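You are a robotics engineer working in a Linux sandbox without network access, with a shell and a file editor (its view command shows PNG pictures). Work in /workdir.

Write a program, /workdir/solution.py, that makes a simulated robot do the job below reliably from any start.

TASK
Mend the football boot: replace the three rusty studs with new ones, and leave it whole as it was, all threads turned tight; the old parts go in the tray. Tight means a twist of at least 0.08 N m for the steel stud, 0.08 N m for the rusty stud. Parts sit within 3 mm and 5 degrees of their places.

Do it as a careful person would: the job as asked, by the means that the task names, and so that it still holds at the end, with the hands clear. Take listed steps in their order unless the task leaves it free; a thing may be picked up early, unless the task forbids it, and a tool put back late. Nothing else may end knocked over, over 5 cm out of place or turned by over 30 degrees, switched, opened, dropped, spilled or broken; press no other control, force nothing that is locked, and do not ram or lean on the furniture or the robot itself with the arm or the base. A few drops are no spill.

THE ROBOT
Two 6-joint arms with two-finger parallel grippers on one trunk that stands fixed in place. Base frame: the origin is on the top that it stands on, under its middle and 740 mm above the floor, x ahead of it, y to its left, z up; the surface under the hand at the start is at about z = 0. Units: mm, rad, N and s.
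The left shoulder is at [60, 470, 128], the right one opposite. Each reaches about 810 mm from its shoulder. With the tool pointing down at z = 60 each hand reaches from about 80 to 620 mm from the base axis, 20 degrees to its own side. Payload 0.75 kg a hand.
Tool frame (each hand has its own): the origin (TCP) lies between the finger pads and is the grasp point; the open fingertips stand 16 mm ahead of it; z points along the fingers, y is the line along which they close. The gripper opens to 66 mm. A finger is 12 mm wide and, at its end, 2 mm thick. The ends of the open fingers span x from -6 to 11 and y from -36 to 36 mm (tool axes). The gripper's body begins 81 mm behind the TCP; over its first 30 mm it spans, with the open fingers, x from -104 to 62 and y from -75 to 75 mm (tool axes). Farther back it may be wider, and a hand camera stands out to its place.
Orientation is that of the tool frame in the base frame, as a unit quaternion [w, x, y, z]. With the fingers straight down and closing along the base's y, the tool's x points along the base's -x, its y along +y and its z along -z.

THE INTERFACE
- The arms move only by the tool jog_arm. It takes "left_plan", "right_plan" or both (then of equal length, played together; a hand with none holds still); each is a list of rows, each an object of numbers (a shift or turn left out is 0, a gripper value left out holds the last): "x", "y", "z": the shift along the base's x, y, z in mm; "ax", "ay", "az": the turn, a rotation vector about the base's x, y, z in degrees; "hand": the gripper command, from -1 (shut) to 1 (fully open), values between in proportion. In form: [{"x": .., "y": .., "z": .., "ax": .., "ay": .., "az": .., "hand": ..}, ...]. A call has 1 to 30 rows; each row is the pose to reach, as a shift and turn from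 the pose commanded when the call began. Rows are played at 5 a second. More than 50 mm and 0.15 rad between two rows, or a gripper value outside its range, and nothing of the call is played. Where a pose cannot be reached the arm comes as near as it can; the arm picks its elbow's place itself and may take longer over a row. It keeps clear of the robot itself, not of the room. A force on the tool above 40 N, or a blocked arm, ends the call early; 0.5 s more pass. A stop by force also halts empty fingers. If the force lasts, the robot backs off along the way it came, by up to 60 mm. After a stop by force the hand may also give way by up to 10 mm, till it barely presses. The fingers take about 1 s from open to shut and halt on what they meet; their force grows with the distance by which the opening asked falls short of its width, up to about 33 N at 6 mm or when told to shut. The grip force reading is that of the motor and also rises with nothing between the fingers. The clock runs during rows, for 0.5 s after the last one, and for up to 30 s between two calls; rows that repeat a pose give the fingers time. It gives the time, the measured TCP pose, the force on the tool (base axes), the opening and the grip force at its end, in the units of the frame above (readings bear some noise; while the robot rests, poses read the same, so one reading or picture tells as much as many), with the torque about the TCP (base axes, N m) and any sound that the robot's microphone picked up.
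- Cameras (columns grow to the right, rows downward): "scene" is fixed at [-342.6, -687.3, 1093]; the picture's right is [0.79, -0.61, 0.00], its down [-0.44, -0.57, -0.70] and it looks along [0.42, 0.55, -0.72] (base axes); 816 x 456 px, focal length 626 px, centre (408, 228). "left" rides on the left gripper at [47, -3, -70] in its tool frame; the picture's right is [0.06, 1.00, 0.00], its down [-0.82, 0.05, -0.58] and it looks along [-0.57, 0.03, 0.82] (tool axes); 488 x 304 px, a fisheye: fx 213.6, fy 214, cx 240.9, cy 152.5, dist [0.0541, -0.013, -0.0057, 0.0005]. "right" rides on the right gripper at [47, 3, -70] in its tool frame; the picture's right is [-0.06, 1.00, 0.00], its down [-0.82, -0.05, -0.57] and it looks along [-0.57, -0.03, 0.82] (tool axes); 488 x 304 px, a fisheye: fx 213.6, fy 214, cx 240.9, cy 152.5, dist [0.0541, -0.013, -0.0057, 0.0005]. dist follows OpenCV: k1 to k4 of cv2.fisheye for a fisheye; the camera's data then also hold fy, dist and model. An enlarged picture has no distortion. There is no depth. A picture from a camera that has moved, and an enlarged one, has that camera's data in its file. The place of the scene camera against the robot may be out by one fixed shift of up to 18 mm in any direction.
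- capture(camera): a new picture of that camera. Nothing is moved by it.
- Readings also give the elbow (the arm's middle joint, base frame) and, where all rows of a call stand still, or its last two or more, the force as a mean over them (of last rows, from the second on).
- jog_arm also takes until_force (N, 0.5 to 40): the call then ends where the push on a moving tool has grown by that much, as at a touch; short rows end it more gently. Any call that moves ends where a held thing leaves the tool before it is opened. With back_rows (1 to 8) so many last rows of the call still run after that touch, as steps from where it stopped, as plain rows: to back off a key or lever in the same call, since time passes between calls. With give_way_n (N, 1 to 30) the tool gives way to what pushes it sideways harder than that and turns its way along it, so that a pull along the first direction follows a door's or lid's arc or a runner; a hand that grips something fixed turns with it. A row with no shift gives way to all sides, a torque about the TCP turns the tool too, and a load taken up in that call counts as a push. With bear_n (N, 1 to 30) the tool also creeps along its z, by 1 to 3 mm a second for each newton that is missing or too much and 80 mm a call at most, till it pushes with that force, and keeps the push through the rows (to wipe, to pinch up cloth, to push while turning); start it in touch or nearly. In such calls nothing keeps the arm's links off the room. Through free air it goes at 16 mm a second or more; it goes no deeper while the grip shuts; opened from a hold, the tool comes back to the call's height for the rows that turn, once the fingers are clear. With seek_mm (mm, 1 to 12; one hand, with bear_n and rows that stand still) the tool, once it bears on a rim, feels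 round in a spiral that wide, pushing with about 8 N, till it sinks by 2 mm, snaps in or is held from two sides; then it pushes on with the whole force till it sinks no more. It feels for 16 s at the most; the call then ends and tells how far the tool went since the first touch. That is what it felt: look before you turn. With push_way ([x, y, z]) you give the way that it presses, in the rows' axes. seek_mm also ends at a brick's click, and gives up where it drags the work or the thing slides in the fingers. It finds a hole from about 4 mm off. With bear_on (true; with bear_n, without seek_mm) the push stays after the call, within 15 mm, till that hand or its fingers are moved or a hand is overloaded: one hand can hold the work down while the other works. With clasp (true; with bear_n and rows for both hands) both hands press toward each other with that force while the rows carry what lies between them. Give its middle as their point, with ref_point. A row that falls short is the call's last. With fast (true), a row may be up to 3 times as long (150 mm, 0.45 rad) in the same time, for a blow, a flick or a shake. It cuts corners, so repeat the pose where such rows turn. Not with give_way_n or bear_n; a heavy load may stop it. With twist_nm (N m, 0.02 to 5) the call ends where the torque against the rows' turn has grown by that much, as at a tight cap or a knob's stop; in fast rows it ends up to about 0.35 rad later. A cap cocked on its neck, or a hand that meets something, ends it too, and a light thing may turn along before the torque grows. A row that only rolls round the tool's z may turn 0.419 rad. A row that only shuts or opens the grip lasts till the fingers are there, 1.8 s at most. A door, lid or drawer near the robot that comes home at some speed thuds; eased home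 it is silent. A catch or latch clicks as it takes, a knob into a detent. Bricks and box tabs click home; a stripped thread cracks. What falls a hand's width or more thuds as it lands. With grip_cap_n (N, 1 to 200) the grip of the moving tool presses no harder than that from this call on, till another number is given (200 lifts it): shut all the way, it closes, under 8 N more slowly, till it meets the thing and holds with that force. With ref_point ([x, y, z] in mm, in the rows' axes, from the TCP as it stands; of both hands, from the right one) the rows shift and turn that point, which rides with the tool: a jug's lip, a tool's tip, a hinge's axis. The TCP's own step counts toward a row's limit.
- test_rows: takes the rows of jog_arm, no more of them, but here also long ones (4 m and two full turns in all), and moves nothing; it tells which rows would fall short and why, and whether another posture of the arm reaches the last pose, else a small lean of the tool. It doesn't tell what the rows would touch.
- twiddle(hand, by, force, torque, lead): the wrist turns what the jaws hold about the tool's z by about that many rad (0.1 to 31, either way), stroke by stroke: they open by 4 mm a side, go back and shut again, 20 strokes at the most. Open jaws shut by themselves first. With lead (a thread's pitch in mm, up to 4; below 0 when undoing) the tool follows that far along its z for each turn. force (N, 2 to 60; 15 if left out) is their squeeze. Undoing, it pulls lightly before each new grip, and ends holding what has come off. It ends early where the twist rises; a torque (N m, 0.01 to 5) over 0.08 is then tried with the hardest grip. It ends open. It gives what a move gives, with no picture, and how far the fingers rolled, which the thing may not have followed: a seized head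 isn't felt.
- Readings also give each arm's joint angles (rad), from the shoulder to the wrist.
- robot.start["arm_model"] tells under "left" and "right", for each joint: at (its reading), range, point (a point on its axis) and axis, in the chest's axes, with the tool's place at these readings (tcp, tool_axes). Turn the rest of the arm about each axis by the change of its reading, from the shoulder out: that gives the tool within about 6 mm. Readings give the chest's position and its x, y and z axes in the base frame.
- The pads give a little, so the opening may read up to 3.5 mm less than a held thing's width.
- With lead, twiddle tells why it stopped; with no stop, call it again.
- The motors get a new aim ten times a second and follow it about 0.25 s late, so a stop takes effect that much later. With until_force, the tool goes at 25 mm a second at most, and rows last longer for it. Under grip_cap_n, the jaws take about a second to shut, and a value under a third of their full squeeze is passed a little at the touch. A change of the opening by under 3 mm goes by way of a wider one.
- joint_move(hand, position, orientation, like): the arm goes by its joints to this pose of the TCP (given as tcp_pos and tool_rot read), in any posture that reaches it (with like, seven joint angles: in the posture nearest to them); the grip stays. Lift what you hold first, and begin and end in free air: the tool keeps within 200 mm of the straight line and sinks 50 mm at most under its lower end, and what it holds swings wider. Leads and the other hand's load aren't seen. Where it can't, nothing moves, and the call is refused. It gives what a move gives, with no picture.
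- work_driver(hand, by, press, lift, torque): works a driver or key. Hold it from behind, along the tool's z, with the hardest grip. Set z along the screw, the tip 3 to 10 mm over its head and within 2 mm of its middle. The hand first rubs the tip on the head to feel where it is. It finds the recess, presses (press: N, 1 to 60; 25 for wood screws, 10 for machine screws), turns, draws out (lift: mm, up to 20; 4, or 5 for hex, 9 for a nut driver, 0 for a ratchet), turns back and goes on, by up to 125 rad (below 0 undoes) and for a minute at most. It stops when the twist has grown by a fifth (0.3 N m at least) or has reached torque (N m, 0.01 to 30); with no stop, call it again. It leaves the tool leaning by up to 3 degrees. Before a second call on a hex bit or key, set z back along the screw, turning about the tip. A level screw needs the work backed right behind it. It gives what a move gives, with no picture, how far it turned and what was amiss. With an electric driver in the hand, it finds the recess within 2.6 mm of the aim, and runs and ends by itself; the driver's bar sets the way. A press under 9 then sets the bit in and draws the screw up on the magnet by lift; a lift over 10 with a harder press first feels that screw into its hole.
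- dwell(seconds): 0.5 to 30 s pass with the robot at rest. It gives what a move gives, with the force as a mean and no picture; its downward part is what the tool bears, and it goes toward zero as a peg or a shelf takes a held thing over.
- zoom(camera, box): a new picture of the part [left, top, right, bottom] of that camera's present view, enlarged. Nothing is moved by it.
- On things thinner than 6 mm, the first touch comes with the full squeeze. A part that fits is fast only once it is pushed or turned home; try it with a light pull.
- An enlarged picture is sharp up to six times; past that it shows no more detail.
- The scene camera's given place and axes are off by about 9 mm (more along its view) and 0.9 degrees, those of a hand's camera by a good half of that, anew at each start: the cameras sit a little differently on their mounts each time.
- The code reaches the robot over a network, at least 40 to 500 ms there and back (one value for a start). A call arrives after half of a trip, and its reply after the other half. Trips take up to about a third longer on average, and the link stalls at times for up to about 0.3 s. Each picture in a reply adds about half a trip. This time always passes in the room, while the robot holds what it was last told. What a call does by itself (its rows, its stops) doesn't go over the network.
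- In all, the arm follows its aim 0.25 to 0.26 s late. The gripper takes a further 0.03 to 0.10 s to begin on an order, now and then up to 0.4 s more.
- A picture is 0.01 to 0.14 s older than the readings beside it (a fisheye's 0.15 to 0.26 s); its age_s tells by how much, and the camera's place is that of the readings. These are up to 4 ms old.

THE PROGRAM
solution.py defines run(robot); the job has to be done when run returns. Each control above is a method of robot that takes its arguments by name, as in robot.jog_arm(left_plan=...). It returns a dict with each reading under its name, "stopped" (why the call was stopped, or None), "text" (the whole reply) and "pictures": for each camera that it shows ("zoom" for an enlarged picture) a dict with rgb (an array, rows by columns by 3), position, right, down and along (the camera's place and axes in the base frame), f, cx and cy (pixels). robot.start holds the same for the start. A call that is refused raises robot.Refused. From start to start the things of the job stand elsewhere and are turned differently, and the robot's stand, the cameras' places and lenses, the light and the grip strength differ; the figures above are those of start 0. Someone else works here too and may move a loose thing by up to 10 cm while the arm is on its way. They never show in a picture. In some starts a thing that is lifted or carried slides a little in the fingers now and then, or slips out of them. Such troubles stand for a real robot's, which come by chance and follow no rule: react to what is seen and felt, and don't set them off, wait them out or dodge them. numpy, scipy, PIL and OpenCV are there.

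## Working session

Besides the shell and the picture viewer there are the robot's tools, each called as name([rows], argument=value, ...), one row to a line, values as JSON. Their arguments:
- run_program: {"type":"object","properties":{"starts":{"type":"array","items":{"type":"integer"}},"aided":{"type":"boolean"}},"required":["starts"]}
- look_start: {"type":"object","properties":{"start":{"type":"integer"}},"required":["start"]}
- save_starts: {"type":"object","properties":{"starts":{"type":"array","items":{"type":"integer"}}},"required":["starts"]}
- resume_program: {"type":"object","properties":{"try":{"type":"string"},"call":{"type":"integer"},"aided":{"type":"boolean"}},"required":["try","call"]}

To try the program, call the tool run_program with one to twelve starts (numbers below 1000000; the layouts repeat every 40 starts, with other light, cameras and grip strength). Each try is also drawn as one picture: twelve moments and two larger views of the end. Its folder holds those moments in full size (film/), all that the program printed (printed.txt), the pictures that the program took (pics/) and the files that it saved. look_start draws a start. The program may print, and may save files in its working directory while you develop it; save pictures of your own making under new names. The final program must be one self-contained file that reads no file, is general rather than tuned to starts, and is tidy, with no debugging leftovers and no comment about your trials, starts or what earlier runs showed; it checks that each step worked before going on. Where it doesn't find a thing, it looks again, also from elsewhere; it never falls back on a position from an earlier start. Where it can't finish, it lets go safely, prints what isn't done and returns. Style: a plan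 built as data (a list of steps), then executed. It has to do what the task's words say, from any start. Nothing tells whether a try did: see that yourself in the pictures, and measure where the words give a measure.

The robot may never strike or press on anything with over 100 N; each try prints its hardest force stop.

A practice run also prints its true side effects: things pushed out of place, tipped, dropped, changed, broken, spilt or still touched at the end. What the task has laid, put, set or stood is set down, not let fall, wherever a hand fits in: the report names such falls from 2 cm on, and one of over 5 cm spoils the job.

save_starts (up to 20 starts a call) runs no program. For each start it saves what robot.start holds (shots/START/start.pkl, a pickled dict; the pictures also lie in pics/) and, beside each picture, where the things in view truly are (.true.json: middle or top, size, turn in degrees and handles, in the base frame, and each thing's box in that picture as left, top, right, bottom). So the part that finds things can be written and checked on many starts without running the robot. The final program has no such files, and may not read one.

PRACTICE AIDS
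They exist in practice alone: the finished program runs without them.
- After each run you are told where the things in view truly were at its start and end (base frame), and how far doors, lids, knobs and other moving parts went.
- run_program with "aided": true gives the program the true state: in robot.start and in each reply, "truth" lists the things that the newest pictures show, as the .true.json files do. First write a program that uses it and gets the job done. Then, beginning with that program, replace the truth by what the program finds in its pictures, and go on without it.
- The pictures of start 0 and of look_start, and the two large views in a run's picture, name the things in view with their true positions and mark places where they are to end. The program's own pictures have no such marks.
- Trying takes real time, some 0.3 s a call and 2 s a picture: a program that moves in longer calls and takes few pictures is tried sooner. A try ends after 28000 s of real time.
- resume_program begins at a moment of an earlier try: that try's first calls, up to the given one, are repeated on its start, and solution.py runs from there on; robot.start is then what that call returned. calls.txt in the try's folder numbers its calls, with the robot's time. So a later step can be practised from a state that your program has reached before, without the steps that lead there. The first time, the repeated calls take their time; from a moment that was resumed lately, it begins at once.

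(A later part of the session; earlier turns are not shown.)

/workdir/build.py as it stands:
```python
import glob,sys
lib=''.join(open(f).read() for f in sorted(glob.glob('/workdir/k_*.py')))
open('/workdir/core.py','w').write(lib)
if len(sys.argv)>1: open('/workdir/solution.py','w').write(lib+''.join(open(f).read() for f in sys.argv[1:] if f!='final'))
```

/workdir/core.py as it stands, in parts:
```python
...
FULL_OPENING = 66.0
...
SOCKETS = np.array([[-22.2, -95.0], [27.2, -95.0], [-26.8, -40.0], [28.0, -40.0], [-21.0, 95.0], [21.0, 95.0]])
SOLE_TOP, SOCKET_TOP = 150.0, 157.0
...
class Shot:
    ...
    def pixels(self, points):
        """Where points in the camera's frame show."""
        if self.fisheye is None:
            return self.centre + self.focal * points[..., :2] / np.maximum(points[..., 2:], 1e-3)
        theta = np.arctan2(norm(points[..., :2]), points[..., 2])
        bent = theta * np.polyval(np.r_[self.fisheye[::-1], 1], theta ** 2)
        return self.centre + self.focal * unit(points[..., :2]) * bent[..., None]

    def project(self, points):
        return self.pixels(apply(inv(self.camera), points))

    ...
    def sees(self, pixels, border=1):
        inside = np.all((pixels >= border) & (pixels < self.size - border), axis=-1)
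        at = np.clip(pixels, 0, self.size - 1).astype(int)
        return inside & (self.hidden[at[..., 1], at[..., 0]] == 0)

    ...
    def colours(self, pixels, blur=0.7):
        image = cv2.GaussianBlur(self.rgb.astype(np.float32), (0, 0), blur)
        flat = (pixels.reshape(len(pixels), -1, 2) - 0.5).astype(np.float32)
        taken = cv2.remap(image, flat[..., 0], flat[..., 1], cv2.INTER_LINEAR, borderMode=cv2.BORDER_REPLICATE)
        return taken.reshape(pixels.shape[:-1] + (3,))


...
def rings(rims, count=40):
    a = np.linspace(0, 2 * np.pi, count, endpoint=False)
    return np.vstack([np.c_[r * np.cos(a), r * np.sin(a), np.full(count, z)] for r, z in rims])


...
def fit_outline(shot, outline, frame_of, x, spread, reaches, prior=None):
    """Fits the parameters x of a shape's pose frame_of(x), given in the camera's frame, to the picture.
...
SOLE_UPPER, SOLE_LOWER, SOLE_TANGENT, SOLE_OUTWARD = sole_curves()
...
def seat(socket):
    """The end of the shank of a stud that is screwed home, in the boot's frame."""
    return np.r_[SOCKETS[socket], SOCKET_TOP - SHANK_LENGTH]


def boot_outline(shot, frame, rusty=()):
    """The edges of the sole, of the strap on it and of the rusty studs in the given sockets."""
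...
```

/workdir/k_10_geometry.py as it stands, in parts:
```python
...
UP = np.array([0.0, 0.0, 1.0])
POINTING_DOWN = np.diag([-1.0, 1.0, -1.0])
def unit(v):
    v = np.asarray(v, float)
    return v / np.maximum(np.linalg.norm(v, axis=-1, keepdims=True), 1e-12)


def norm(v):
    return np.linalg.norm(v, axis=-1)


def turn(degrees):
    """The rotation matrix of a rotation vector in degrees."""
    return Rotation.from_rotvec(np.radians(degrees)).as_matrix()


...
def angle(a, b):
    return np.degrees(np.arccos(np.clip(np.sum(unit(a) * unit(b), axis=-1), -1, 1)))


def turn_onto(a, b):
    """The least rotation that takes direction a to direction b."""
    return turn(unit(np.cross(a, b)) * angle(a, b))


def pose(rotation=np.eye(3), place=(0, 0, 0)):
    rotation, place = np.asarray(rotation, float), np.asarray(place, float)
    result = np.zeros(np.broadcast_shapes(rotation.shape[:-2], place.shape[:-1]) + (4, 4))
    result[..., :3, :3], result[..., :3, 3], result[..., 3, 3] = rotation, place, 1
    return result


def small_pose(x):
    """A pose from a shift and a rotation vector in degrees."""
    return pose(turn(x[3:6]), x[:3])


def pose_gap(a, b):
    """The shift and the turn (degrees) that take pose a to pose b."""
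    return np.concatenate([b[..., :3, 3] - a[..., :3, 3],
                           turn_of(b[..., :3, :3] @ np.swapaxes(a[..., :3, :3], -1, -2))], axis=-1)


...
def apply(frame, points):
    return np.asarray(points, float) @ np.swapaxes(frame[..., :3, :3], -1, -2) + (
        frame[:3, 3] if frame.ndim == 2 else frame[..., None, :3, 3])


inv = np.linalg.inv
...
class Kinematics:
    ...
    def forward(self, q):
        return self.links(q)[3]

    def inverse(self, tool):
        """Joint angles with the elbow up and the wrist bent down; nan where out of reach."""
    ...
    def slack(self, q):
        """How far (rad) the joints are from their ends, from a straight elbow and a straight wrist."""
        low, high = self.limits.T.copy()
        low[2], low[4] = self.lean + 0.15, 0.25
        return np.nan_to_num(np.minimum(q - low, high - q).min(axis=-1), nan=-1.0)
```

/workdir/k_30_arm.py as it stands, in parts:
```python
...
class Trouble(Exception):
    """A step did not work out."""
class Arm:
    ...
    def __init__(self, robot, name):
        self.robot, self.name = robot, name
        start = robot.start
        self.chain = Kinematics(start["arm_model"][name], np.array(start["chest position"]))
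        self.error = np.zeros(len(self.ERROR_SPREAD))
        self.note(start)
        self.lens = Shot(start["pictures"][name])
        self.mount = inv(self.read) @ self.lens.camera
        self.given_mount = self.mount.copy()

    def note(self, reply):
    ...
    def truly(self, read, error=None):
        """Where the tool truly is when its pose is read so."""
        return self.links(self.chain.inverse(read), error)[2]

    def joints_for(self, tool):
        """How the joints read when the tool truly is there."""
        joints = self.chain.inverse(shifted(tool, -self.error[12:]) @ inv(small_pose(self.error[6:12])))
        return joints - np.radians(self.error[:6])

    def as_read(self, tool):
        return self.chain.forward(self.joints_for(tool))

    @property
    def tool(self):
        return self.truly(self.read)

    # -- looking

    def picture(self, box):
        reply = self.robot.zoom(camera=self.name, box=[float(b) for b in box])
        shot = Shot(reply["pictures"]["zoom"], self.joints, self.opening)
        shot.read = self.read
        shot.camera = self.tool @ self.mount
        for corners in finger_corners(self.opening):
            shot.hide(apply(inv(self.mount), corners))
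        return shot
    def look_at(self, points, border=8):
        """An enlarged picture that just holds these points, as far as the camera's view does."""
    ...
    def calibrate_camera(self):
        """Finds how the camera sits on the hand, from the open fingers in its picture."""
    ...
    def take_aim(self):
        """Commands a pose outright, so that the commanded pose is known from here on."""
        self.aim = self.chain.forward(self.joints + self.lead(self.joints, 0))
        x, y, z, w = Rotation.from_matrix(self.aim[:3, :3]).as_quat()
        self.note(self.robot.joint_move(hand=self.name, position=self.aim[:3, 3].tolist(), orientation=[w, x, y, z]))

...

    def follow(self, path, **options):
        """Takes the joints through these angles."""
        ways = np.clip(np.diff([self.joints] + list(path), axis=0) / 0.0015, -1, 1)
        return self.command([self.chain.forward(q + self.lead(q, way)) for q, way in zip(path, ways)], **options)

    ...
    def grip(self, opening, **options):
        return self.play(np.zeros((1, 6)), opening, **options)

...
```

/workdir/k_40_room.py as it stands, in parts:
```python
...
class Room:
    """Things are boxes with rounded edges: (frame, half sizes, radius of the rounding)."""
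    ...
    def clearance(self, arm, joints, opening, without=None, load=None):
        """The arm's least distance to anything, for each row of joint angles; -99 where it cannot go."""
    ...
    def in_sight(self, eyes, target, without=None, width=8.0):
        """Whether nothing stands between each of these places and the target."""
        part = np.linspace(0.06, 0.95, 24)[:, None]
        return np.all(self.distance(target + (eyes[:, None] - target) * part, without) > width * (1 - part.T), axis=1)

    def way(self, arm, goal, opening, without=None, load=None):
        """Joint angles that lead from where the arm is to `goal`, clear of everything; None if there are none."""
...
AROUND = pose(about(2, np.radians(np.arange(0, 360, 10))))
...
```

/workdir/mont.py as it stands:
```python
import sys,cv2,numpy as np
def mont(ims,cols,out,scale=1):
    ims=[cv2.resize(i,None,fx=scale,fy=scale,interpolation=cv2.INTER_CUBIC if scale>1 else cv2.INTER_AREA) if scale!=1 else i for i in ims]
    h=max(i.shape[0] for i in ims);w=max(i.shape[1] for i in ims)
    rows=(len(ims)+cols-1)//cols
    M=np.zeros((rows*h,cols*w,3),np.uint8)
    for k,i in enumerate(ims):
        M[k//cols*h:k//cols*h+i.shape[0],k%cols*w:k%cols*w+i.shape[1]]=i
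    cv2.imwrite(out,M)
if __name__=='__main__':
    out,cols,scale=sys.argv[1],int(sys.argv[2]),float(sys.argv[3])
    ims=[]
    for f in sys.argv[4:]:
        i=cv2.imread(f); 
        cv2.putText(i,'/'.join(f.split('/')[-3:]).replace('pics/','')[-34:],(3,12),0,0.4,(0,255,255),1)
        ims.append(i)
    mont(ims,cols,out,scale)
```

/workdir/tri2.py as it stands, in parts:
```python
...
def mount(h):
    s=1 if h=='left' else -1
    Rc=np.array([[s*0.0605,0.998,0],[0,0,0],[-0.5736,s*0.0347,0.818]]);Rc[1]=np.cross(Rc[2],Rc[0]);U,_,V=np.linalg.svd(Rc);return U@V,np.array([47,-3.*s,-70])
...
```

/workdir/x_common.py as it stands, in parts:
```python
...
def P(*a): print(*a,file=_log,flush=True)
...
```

```bash
cd /workdir
python3 - <<'E'
s=open('k_10_geometry.py').read()
s=s.replace('''def turn_onto(a, b):
    """The least rotation that takes direction a to direction b."""
    return turn(unit(np.cross(a, b)) * angle(a, b))
''','''def axes_along(way):
    """Axes whose z points this way and whose y is level."""
    z = unit(way)
    y = unit(np.cross(UP, z) + [0, 1e-9, 0])
    return np.stack([np.cross(y, z), y, z], axis=-1)


def on_table(x, y, yaw):
    return pose(turn([0, 0, yaw]), [x, y, 0])


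def yaw_of(frame):
    return np.degrees(np.arctan2(frame[1, 0], frame[0, 0]))
''')
open('k_10_geometry.py','w').write(s)
s=open('k_30_arm.py').read()
s=s.replace('''        self.note(start)
''','''        self.fixes = []
        self.note(start)
''').replace('''    # -- looking
''','''    def misfit(self, error, boot):
        """How badly these errors of the readings explain where the hand was seen to be against the boot."""
        read, seen, covariance = (np.array(column) for column in zip(*self.fixes))
        age = np.where(np.arange(len(read)) == len(read) - 1, 0.3, 1.0)
        covariance = covariance + np.diag([0.7] * 3 + [0.3] * 3) ** 2 * age[:, None, None] ** 2
        gap = pose_gap(inv(boot) @ self.truly(read, error), seen)
        return np.r_[np.linalg.solve(np.linalg.cholesky(covariance), gap[..., None]).ravel(), error / self.ERROR_SPREAD]

    # -- looking
''')
open('k_30_arm.py','w').write(s)
E
cat > k_50_things.py <<'E'


# ---------------------------------------------------------------------------------------------
# Recognising things in pictures.
# ---------------------------------------------------------------------------------------------

CELL = 2.5
GRID = np.stack(np.meshgrid(np.arange(-80, 680, CELL), np.arange(-620, 520, CELL), indexing="ij"), axis=-1)


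def from_above(shot, image, height, unseen=0.0):
    """Lays a one-channel image of the shot onto the table's grid, at this height."""
    local = apply(inv(shot.camera), np.concatenate([GRID, np.full(GRID.shape[:2] + (1,), height)], axis=-1))
    at = shot.pixels(local)
    flat = np.clip(at - 0.5, -9, 9999).astype(np.float32)
    laid = cv2.remap(image.astype(np.float32), flat[..., 0], flat[..., 1], cv2.INTER_LINEAR)
    return np.where(shot.sees(at) & (local[..., 2] > 0), laid, unseen).astype(np.float32)


def best_places(evidence, outline, yaws, rim=10.0):
    """For each yaw, where a flat shape has the most evidence inside it and the least around it; best first."""
    half = int((norm(outline).max() + rim) / CELL) + 2
    places = []
    for yaw in yaws:
        inside = np.zeros((2 * half + 1, 2 * half + 1), np.uint8)
        corners = outline @ turn([0, 0, yaw])[:2, :2].T / CELL + half
        cv2.fillPoly(inside, [np.round(corners[:, ::-1] * 16).astype(np.int32)], 1, shift=4)
        ring = (cv2.distanceTransform(1 - inside, cv2.DIST_L2, 5) <= rim / CELL) & (inside == 0)
        score = cv2.filter2D(evidence, -1, inside / inside.sum() - ring / ring.sum(), borderType=cv2.BORDER_CONSTANT)
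        cell = np.unravel_index(score.argmax(), score.shape)
        places.append((score[cell], on_table(*GRID[cell], yaw)))
    return sorted(places, key=lambda place: -place[0])


def boot_guesses(shot):
    """Likely poses of the boot: its sole is white, with darker things all around."""
    white = cv2.GaussianBlur(shot.rgb.min(axis=2).astype(np.float32), (0, 0), 1.0)
    dark, light = np.percentile(white[shot.hidden == 0], [40, 96])
    evidence = from_above(shot, np.clip((white - dark) / (light - dark + 1), 0, 1) - 0.4, SOLE_TOP - 2)
    best = best_places(evidence, SOLE_UPPER[:, :2], range(0, 360, 5))[0][1]
    return [best, best @ pose(turn([0, 0, 180]))]


def fit_boot(shot, boot, tool, rusty, rough):
    """The tool's pose in the boot's frame as the picture shows it, the fit's share and its covariance."""
    pivot = pose(place=apply(inv(boot), tool[:3, 3]))

    def frame_of(x):
        return inv(shot.camera) @ boot @ pivot @ small_pose(x) @ inv(pivot)

    spread, searches = ([15, 15, 15, 3, 3, 4], (30, 16, 8, 4, 2, 2)) if rough else ([4, 4, 4, 1.5, 1.5, 1.5], (16, 8, 4, 2, 2))
    x, share, covariance = fit_outline(shot, lambda frame: boot_outline(shot, frame, rusty), frame_of,
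                                       np.zeros(6), spread, searches)
    return inv(frame_of(x)) @ inv(shot.camera) @ tool, share, covariance


def redness(shot, points):
    """How much redder than blue the picture is at these points, as a log ratio; nan if they are hidden."""
    at = shot.project(points)
    if not shot.sees(at).all():
        return np.nan
    red, _, blue = np.log(np.median(shot.colours(at[None])[0], axis=0) + 5)
    return red - blue
E
cat > k_60_look.py <<'E'


# ---------------------------------------------------------------------------------------------
# Moving about and looking around.
# ---------------------------------------------------------------------------------------------

def eyes_around(target, distances, leans):
    """Places for a camera, at these distances from the target and these angles from straight above."""
    ways = [turn([0, 0, yaw]) @ turn([0, lean, 0]) @ UP for lean in leans for yaw in range(0, 360, 30 if lean else 360)]
    return np.array([target + distance * way for distance in distances for way in ways])


class Bench:
    """The two arms and what is known of the table. One arm is out at a time, the other one waits aside."""

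    def __init__(self, robot):
        self.arms = [Arm(robot, "right"), Arm(robot, "left")]
        self.room = Room([arm.chain.shoulder for arm in self.arms])
        self.out = list(self.arms)
        self.rusty_sockets = []

    # -- moving

    def travel(self, arm, joints, without=None):
        """Takes an arm to these joint angles through free air."""
        for other in [other for other in self.out if other is not arm]:
            self.park(other)
        self.out = [arm]
        self.go(arm, joints, without)

    def go(self, arm, joints, without=None):
        stops = self.room.way(arm, joints, arm.opening, without, arm.hold)
        if stops is None:
            raise Trouble(f"the {arm.name} arm finds no free way")
        path = [q for a, b in zip(stops, stops[1:]) for q in np.linspace(a, b, arm.rows_between(a, b) + 1)[1:]]
        if not arm.follow(path):
            raise Trouble(f"the {arm.name} arm was stopped: {arm.reply['stopped']}")

    def park(self, arm):
        self.go(arm, arm.parked)
        self.out = [other for other in self.out if other is not arm]

    def viewpoint(self, arm, target, eyes, costs=0.0, without=None):
        """The cheapest joint angles that put the camera at one of `eyes`, with the target clear of the fingers."""
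        axes = axes_along(target - eyes)[:, None] @ AROUND[::2, :3, :3] @ turn([0, 19, 0])
        joints = arm.joints_for(pose(axes, eyes[:, None] - axes @ arm.mount[:3, 3]))
        cost = norm((joints - arm.joints) * [0.3, 0.3, 0.3, 0.3, 0.3, 0.15]) + 0.5 * np.abs(joints[..., 3])
        cost = np.where(arm.chain.slack(joints) > 0.08, cost + np.reshape(costs, (-1, 1)), np.inf)
        if self.room.surveyed:
            cost[~self.room.in_sight(eyes, target, without)] = np.inf
        joints, cost = joints.reshape(-1, 6), cost.ravel()
        order = np.argsort(cost)[:np.isfinite(cost).sum()]
        for first in range(0, len(order), 100):
            some = order[first:first + 100]
            free = some[self.room.clearance(arm, joints[some], FULL_OPENING, load=arm.hold) > 15]
            if len(free):
                return joints[free[0]], cost[free[0]]
        return None, np.inf

    def look_from(self, arm, target, eye):
        """Aims an arm's camera at the target, from `eye` or as near to it as it gets."""
        shifts = np.stack(np.meshgrid(*[np.arange(-90, 91, 45)] * 2, [0, 25, 50]), axis=-1).reshape(-1, 3)
        joints, _ = self.viewpoint(arm, np.asarray(target, float), np.add(eye, shifts), norm(shifts) / 40)
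        if joints is not None:
            self.travel(arm, joints)
        return joints is not None

    # -- the boot, which also shows each arm what its readings are off by

    def fix(self, arm, points=SOLE_UPPER, rough=False):
        """Looks at these points of the boot and corrects the arm's idea of where it is."""
        boot = self.room.boot
        shot = arm.look_at(apply(boot, points), 25 if rough else 8)
        self.hide_studs(shot)
        seen, share, covariance = fit_boot(shot, boot, arm.tool, (), rough)
        if share < 0.6:
            return None
        arm.fixes.append((arm.read, seen, covariance))
        arm.error = least_squares(arm.misfit, arm.error, loss="soft_l1", args=(boot,)).x
        shot.camera = boot @ seen @ arm.mount
        return shot

    def hide_studs(self, shot):
        pass

    def ready(self):
        for arm in self.arms:
            arm.take_aim()
            arm.grip(FULL_OPENING)
            self.park(arm)
        for arm in self.arms:
            if not arm.calibrate_camera():
                print("no calibration", arm.name)

    def find_boot(self):
        arm = self.arms[0]
        for x, y in ((220, 0), (280, -60), (160, -60), (240, 120), (240, -200)):
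            if not self.look_from(arm, [x + 10, y + 20, SOLE_TOP], [x, y - 70, 420]):
                continue
            shot = arm.picture([94, 2, 394, 302])
            for guess in boot_guesses(shot):
                seen, share, _ = fit_boot(shot, guess, arm.tool, (), True)
                found = arm.tool @ inv(seen)
                print("guess", guess[:2, 3], yaw_of(guess), share, found[:3, 3], yaw_of(found))
                if share > 0.65:
                    self.room.boot = on_table(*apply(found, [0, 0, SOLE_TOP])[:2], yaw_of(found))
                    return
        raise Trouble("the boot was not found")

    def learn_arms(self):
        """Views the boot from several sides with each arm, and settles where it is and what is rusty."""
        room, shots = self.room, []
        middle = apply(room.boot, [0, 0, SOLE_TOP])
        for arm in self.arms:
            toward = -arm.chain.sign
            for x, y in ((0, 60), (-110, 110), (90, 130), (-20, 200), (0, -20), (60, 60), (-60, 40)):
                if len(arm.fixes) < 4 and self.look_from(arm, middle, np.r_[middle[:2] + [x, toward * y], 385]):
                    shots.append(self.fix(arm, rough=len(arm.fixes) < 2))
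            if len(arm.fixes) < 2:
                raise Trouble(f"the {arm.name} camera did not make out the boot")
        count = len(Arm.ERROR_SPREAD)
        x = np.r_[self.arms[0].error, self.arms[1].error, room.boot[:2, 3], yaw_of(room.boot)]
        x = least_squares(lambda x: np.concatenate([arm.misfit(x[k * count:(k + 1) * count], on_table(*x[-3:]))
                                                    for k, arm in enumerate(self.arms)]), x, loss="soft_l1").x
        self.arms[0].error, self.arms[1].error = x[:count], x[count:-3]
        tips = [apply(room.boot, seat(k) + rings([[2, 21]], 8)) for k in range(len(SOCKETS))]
        red = np.nanmedian([[redness(shot, points) for points in tips] for shot in shots if shot is not None], axis=0)
        print("red", red)
        room.boot = on_table(*x[-3:])
        self.rusty_sockets = [k for k in range(len(SOCKETS)) if red[k] > np.nanmin(red) + 0.5]
E
python3 - <<'E'
s=open('/workdir/k_30_arm.py').read()
s=s.replace('''        self.fixes = []
''','''        self.fixes, self.hold = [], None
        self.parked = self.chain.inverse(pose(POINTING_DOWN, [290, self.chain.shoulder[1], 320]))
''').replace('''    def follow(self, path''','''    def rows_between(self, first, last):
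        tools = self.chain.forward(np.linspace(first, last, 9))
        gaps = pose_gap(tools[:-1], tools[1:])
        return int(np.max(norm(gaps[:, :3]) / 36 + 0, initial=norm(gaps[:, 3:]).max() / 7.4) * 8) + 1

    def follow(self, path''')
open('/workdir/k_30_arm.py','w').write(s)
E
cat > x_2.py <<'E'
def run(robot):
    import time
    b=Bench(robot);b.ready();b.find_boot();b.learn_arms();room=b.room
    P(room.boot[:2,3],yaw_of(room.boot),b.rusty_sockets)
    for a in b.arms: P(a.error,len(a.fixes),a.misfit(a.error,room.boot)[:-15].std(),pose_gap(a.given_mount,a.mount))
    bx,by=room.boot[:2,3];out=[]
    for a,x,y in((1,bx-110,230),(1,bx+100,230),(0,bx+100,by-20),(0,bx-100,by-20),(0,150,-230),(0,340,-250),(0,230,-420)):
        a=b.arms[a]
        if b.look_from(a,[x,y,0],[x,y,385]):
            s=a.picture([114,0,374,260]);out.append(('wide',a.name,s.__dict__,a.reply.get('truth')))
            for t in robot.dwell(seconds=.5).get('truth',[]):
                if 'stud' in t['name'] and t['centre'][2]<50 and s.sees(s.project(np.array(t['centre'],float))): out.append(('near',a.name,a.look_at(t['centre']).__dict__,t))
    pickle.dump((out,room.boot,[{k:v for k,v in a.__dict__.items() if k!='robot' and k!='reply' and k!='lens' and k!='chain'} for a in b.arms]),open('out.pkl','wb'))
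E
sed -i 's/^def P(\*a).*/def P(*a): print(*a,file=_log,flush=True)\n_print=print\ndef print(*a,file=None,flush=True): _print(*a,file=file or _log,flush=True)/' x_common.py; python3 build.py x_common.py x_2.py
```

```text
(no output)
```

run_program(starts=[0], aided=true)

```text
start 0: the program ran to its end; ended at 76 s after 70 calls; force stops 0; side effects: none; picture: runs/021_start0/film.png
truly, at the start (base frame, mm): steel stud middle [169.0, 110.0, 164.0], turned -90.0 degrees; steel stud middle [245.0, -118.0, 13.0], turned 5.0 degrees; steel stud middle [97.0, -140.0, 13.0], turned -70.0 degrees; steel stud middle [218.0, -25.0, 164.0], turned -90.0 degrees; steel stud middle [168.0, -80.0, 164.0], turned -90.0 degrees; steel stud middle [266.0, -153.0, 13.0], turned -178.0 degrees; rusty stud middle [211.0, 110.0, 164.0], turned -90.0 degrees; rusty stud middle [163.0, -25.0, 164.0], turned -90.0 degrees; rusty stud middle [217.0, -80.0, 164.0], turned -90.0 degrees; scrap tray top [240.0, 240.0, 4.0], turned 160.0 degrees; leaflet middle [430.0, -102.0, 133.0], turned -83.0 degrees; tray middle [240.0, 240.0, 14.0], turned 160.0 degrees
truly, at the end (base frame, mm): steel stud middle [169.0, 110.0, 164.0], turned -90.0 degrees; steel stud middle [245.0, -118.0, 13.0], turned 5.0 degrees; steel stud middle [97.0, -140.0, 13.0], turned -70.0 degrees; steel stud middle [218.0, -25.0, 164.0], turned -90.0 degrees; steel stud middle [168.0, -80.0, 164.0], turned -90.0 degrees; steel stud middle [266.0, -153.0, 13.0], turned -178.0 degrees; rusty stud middle [211.0, 110.0, 164.0], turned -90.0 degrees; rusty stud middle [163.0, -25.0, 164.0], turned -90.0 degrees; rusty stud middle [217.0, -80.0, 164.0], turned -90.0 degrees; scrap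 tray top [240.0, 240.0, 4.0], turned 160.0 degrees; tray middle [240.0, 240.0, 14.0], turned 160.0 degrees
```

```bash
cd /workdir && cat runs/021_start0/log.txt;  python3 mont.py v/a.png 6 .55 $(ls runs/021_start0/pics/*zoom.png | tail -n +3)
```

```text
guess [182.5   2.5] 0.0 0.9836065573770492 [175.54   3.94  -0.99] -1.636896098825485
red [0.14 1.02 1.03 0.12 0.13 0.99]
[194.14  14.31] 0.3714628343668927 [1, 2, 5]
[ 0.37  0.68 -0.45 -1.17 -1.75 -2.88  0.37 -0.18 -0.03 -0.07  0.62 -0.02 -0.18  0.22  0.41] 4 1.0097531814995122 [-7.18  0.48  6.3  -0.24 -0.39  0.13]
[-0.41 -0.11  0.11 -0.26 -0.09 -0.38  0.07 -0.07  0.17 -0.04 -0.08  0.    0.18 -0.22 -0.82] 4 0.9268245344046485 [ 1.35 -2.62  1.87  0.67  0.    0.08]
```

View /workdir/v/a.png

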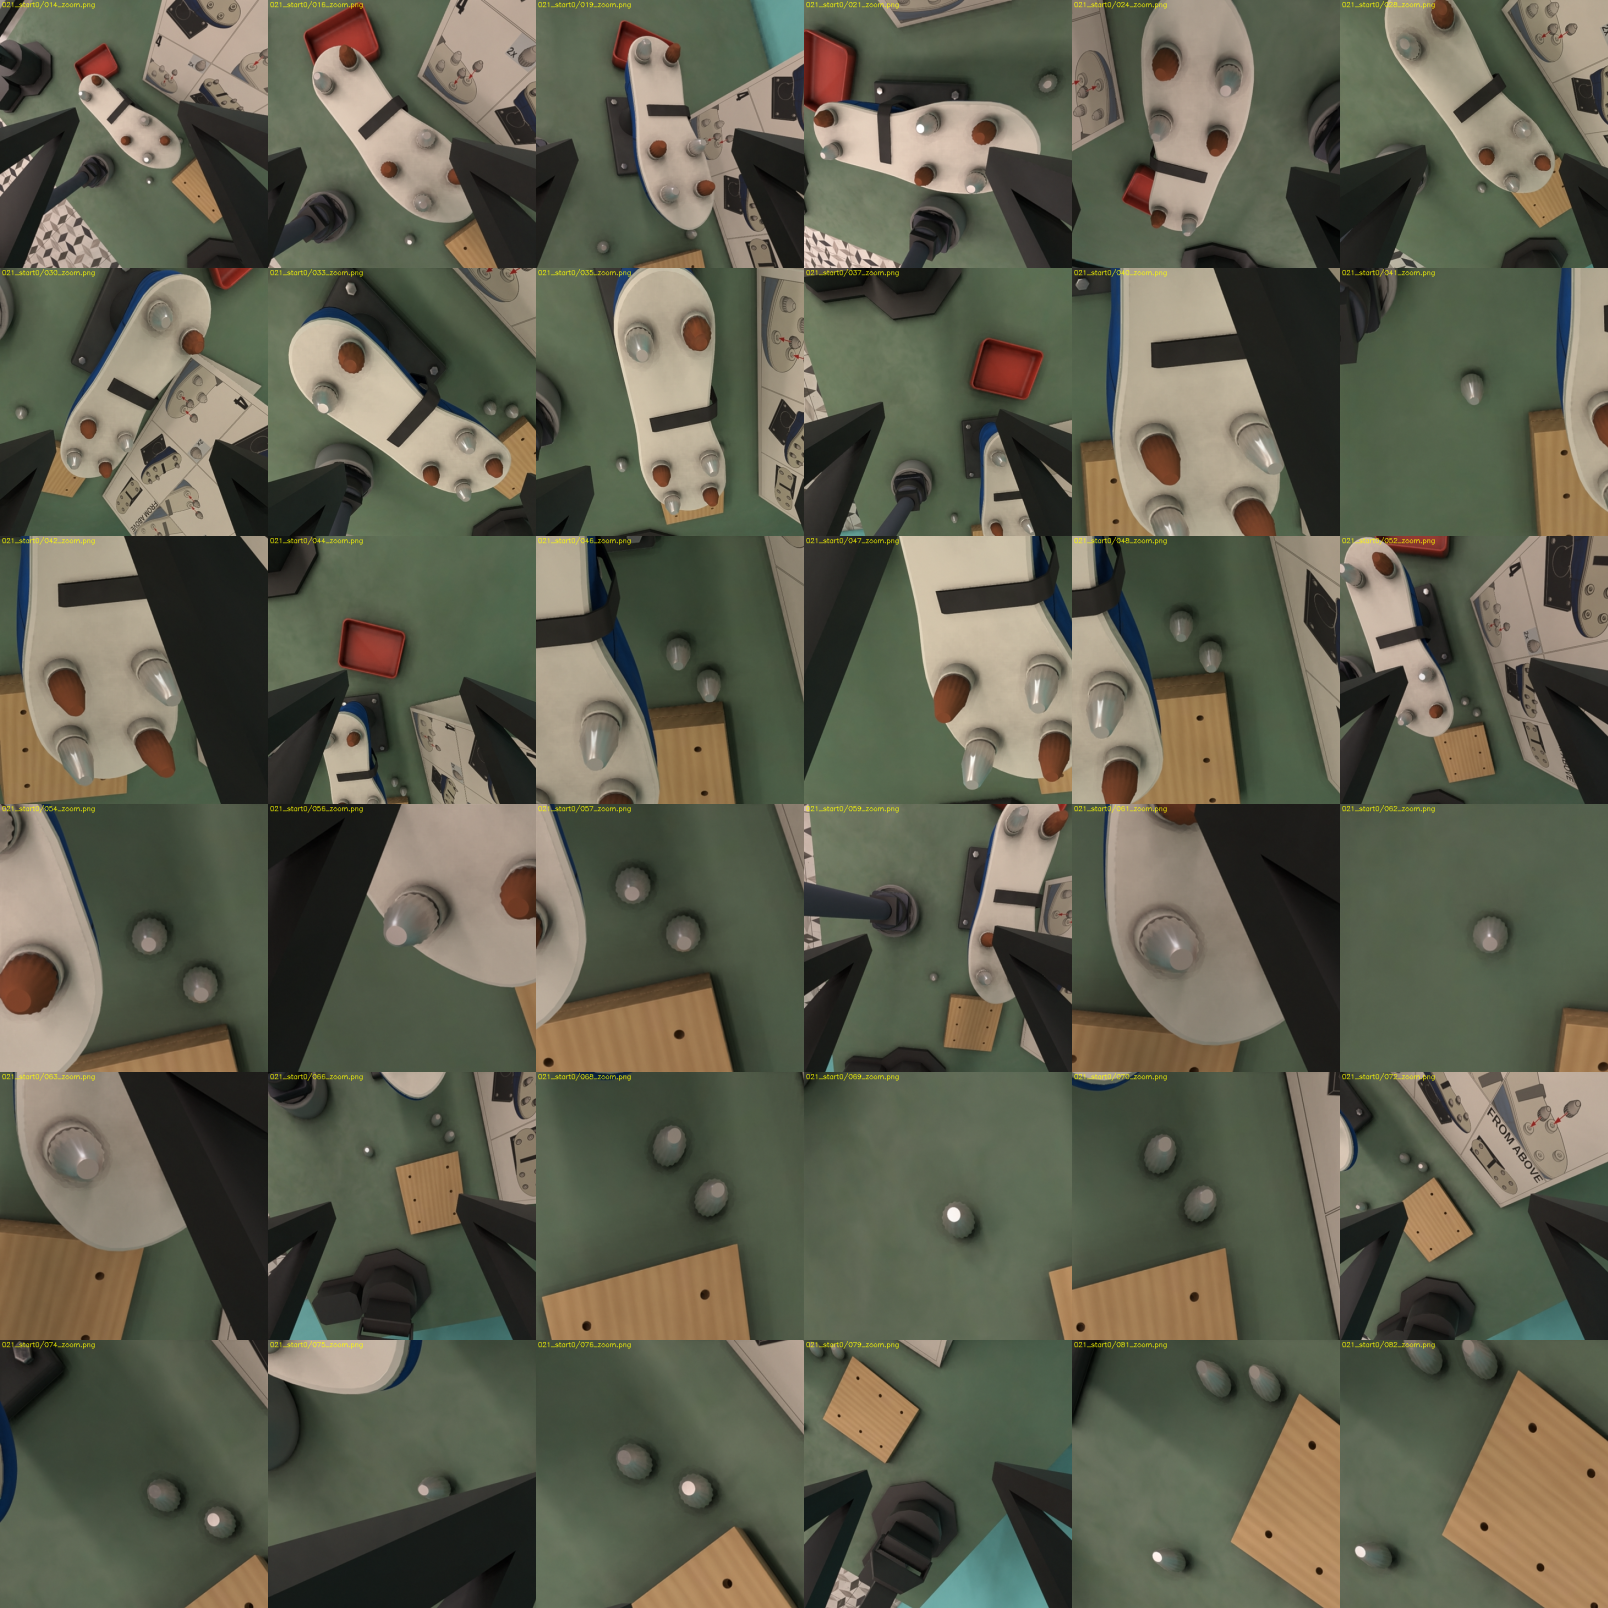

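```bash
cd /workdir && ls && wc -l k_*.py x_*.py
```

```text
__pycache__
ba.py
ba0.pkl
ba1.pkl
ba2.pkl
ba2.py
ba3.py
build.py
core.py
dev.py
err.pkl
err.py
err2.py
err3.py
feas.py
fr.py
fr2.py
fr3.py
k_10_geometry.py
k_20_vision.py
k_30_arm.py
k_40_room.py
k_50_things.py
k_60_look.py
mont.py
ov.py
pics
runs
shots
solution.py
start0
tab.py
tri.py
tri2.py
v
x_1.py
x_2.py
x_common.py
x_err.py
  150 k_10_geometry.py
  233 k_20_vision.py
  203 k_30_arm.py
  199 k_40_room.py
   63 k_50_things.py
  130 k_60_look.py
   13 x_1.py
   13 x_2.py
   59 x_common.py
   18 x_err.py
 1081 total
```

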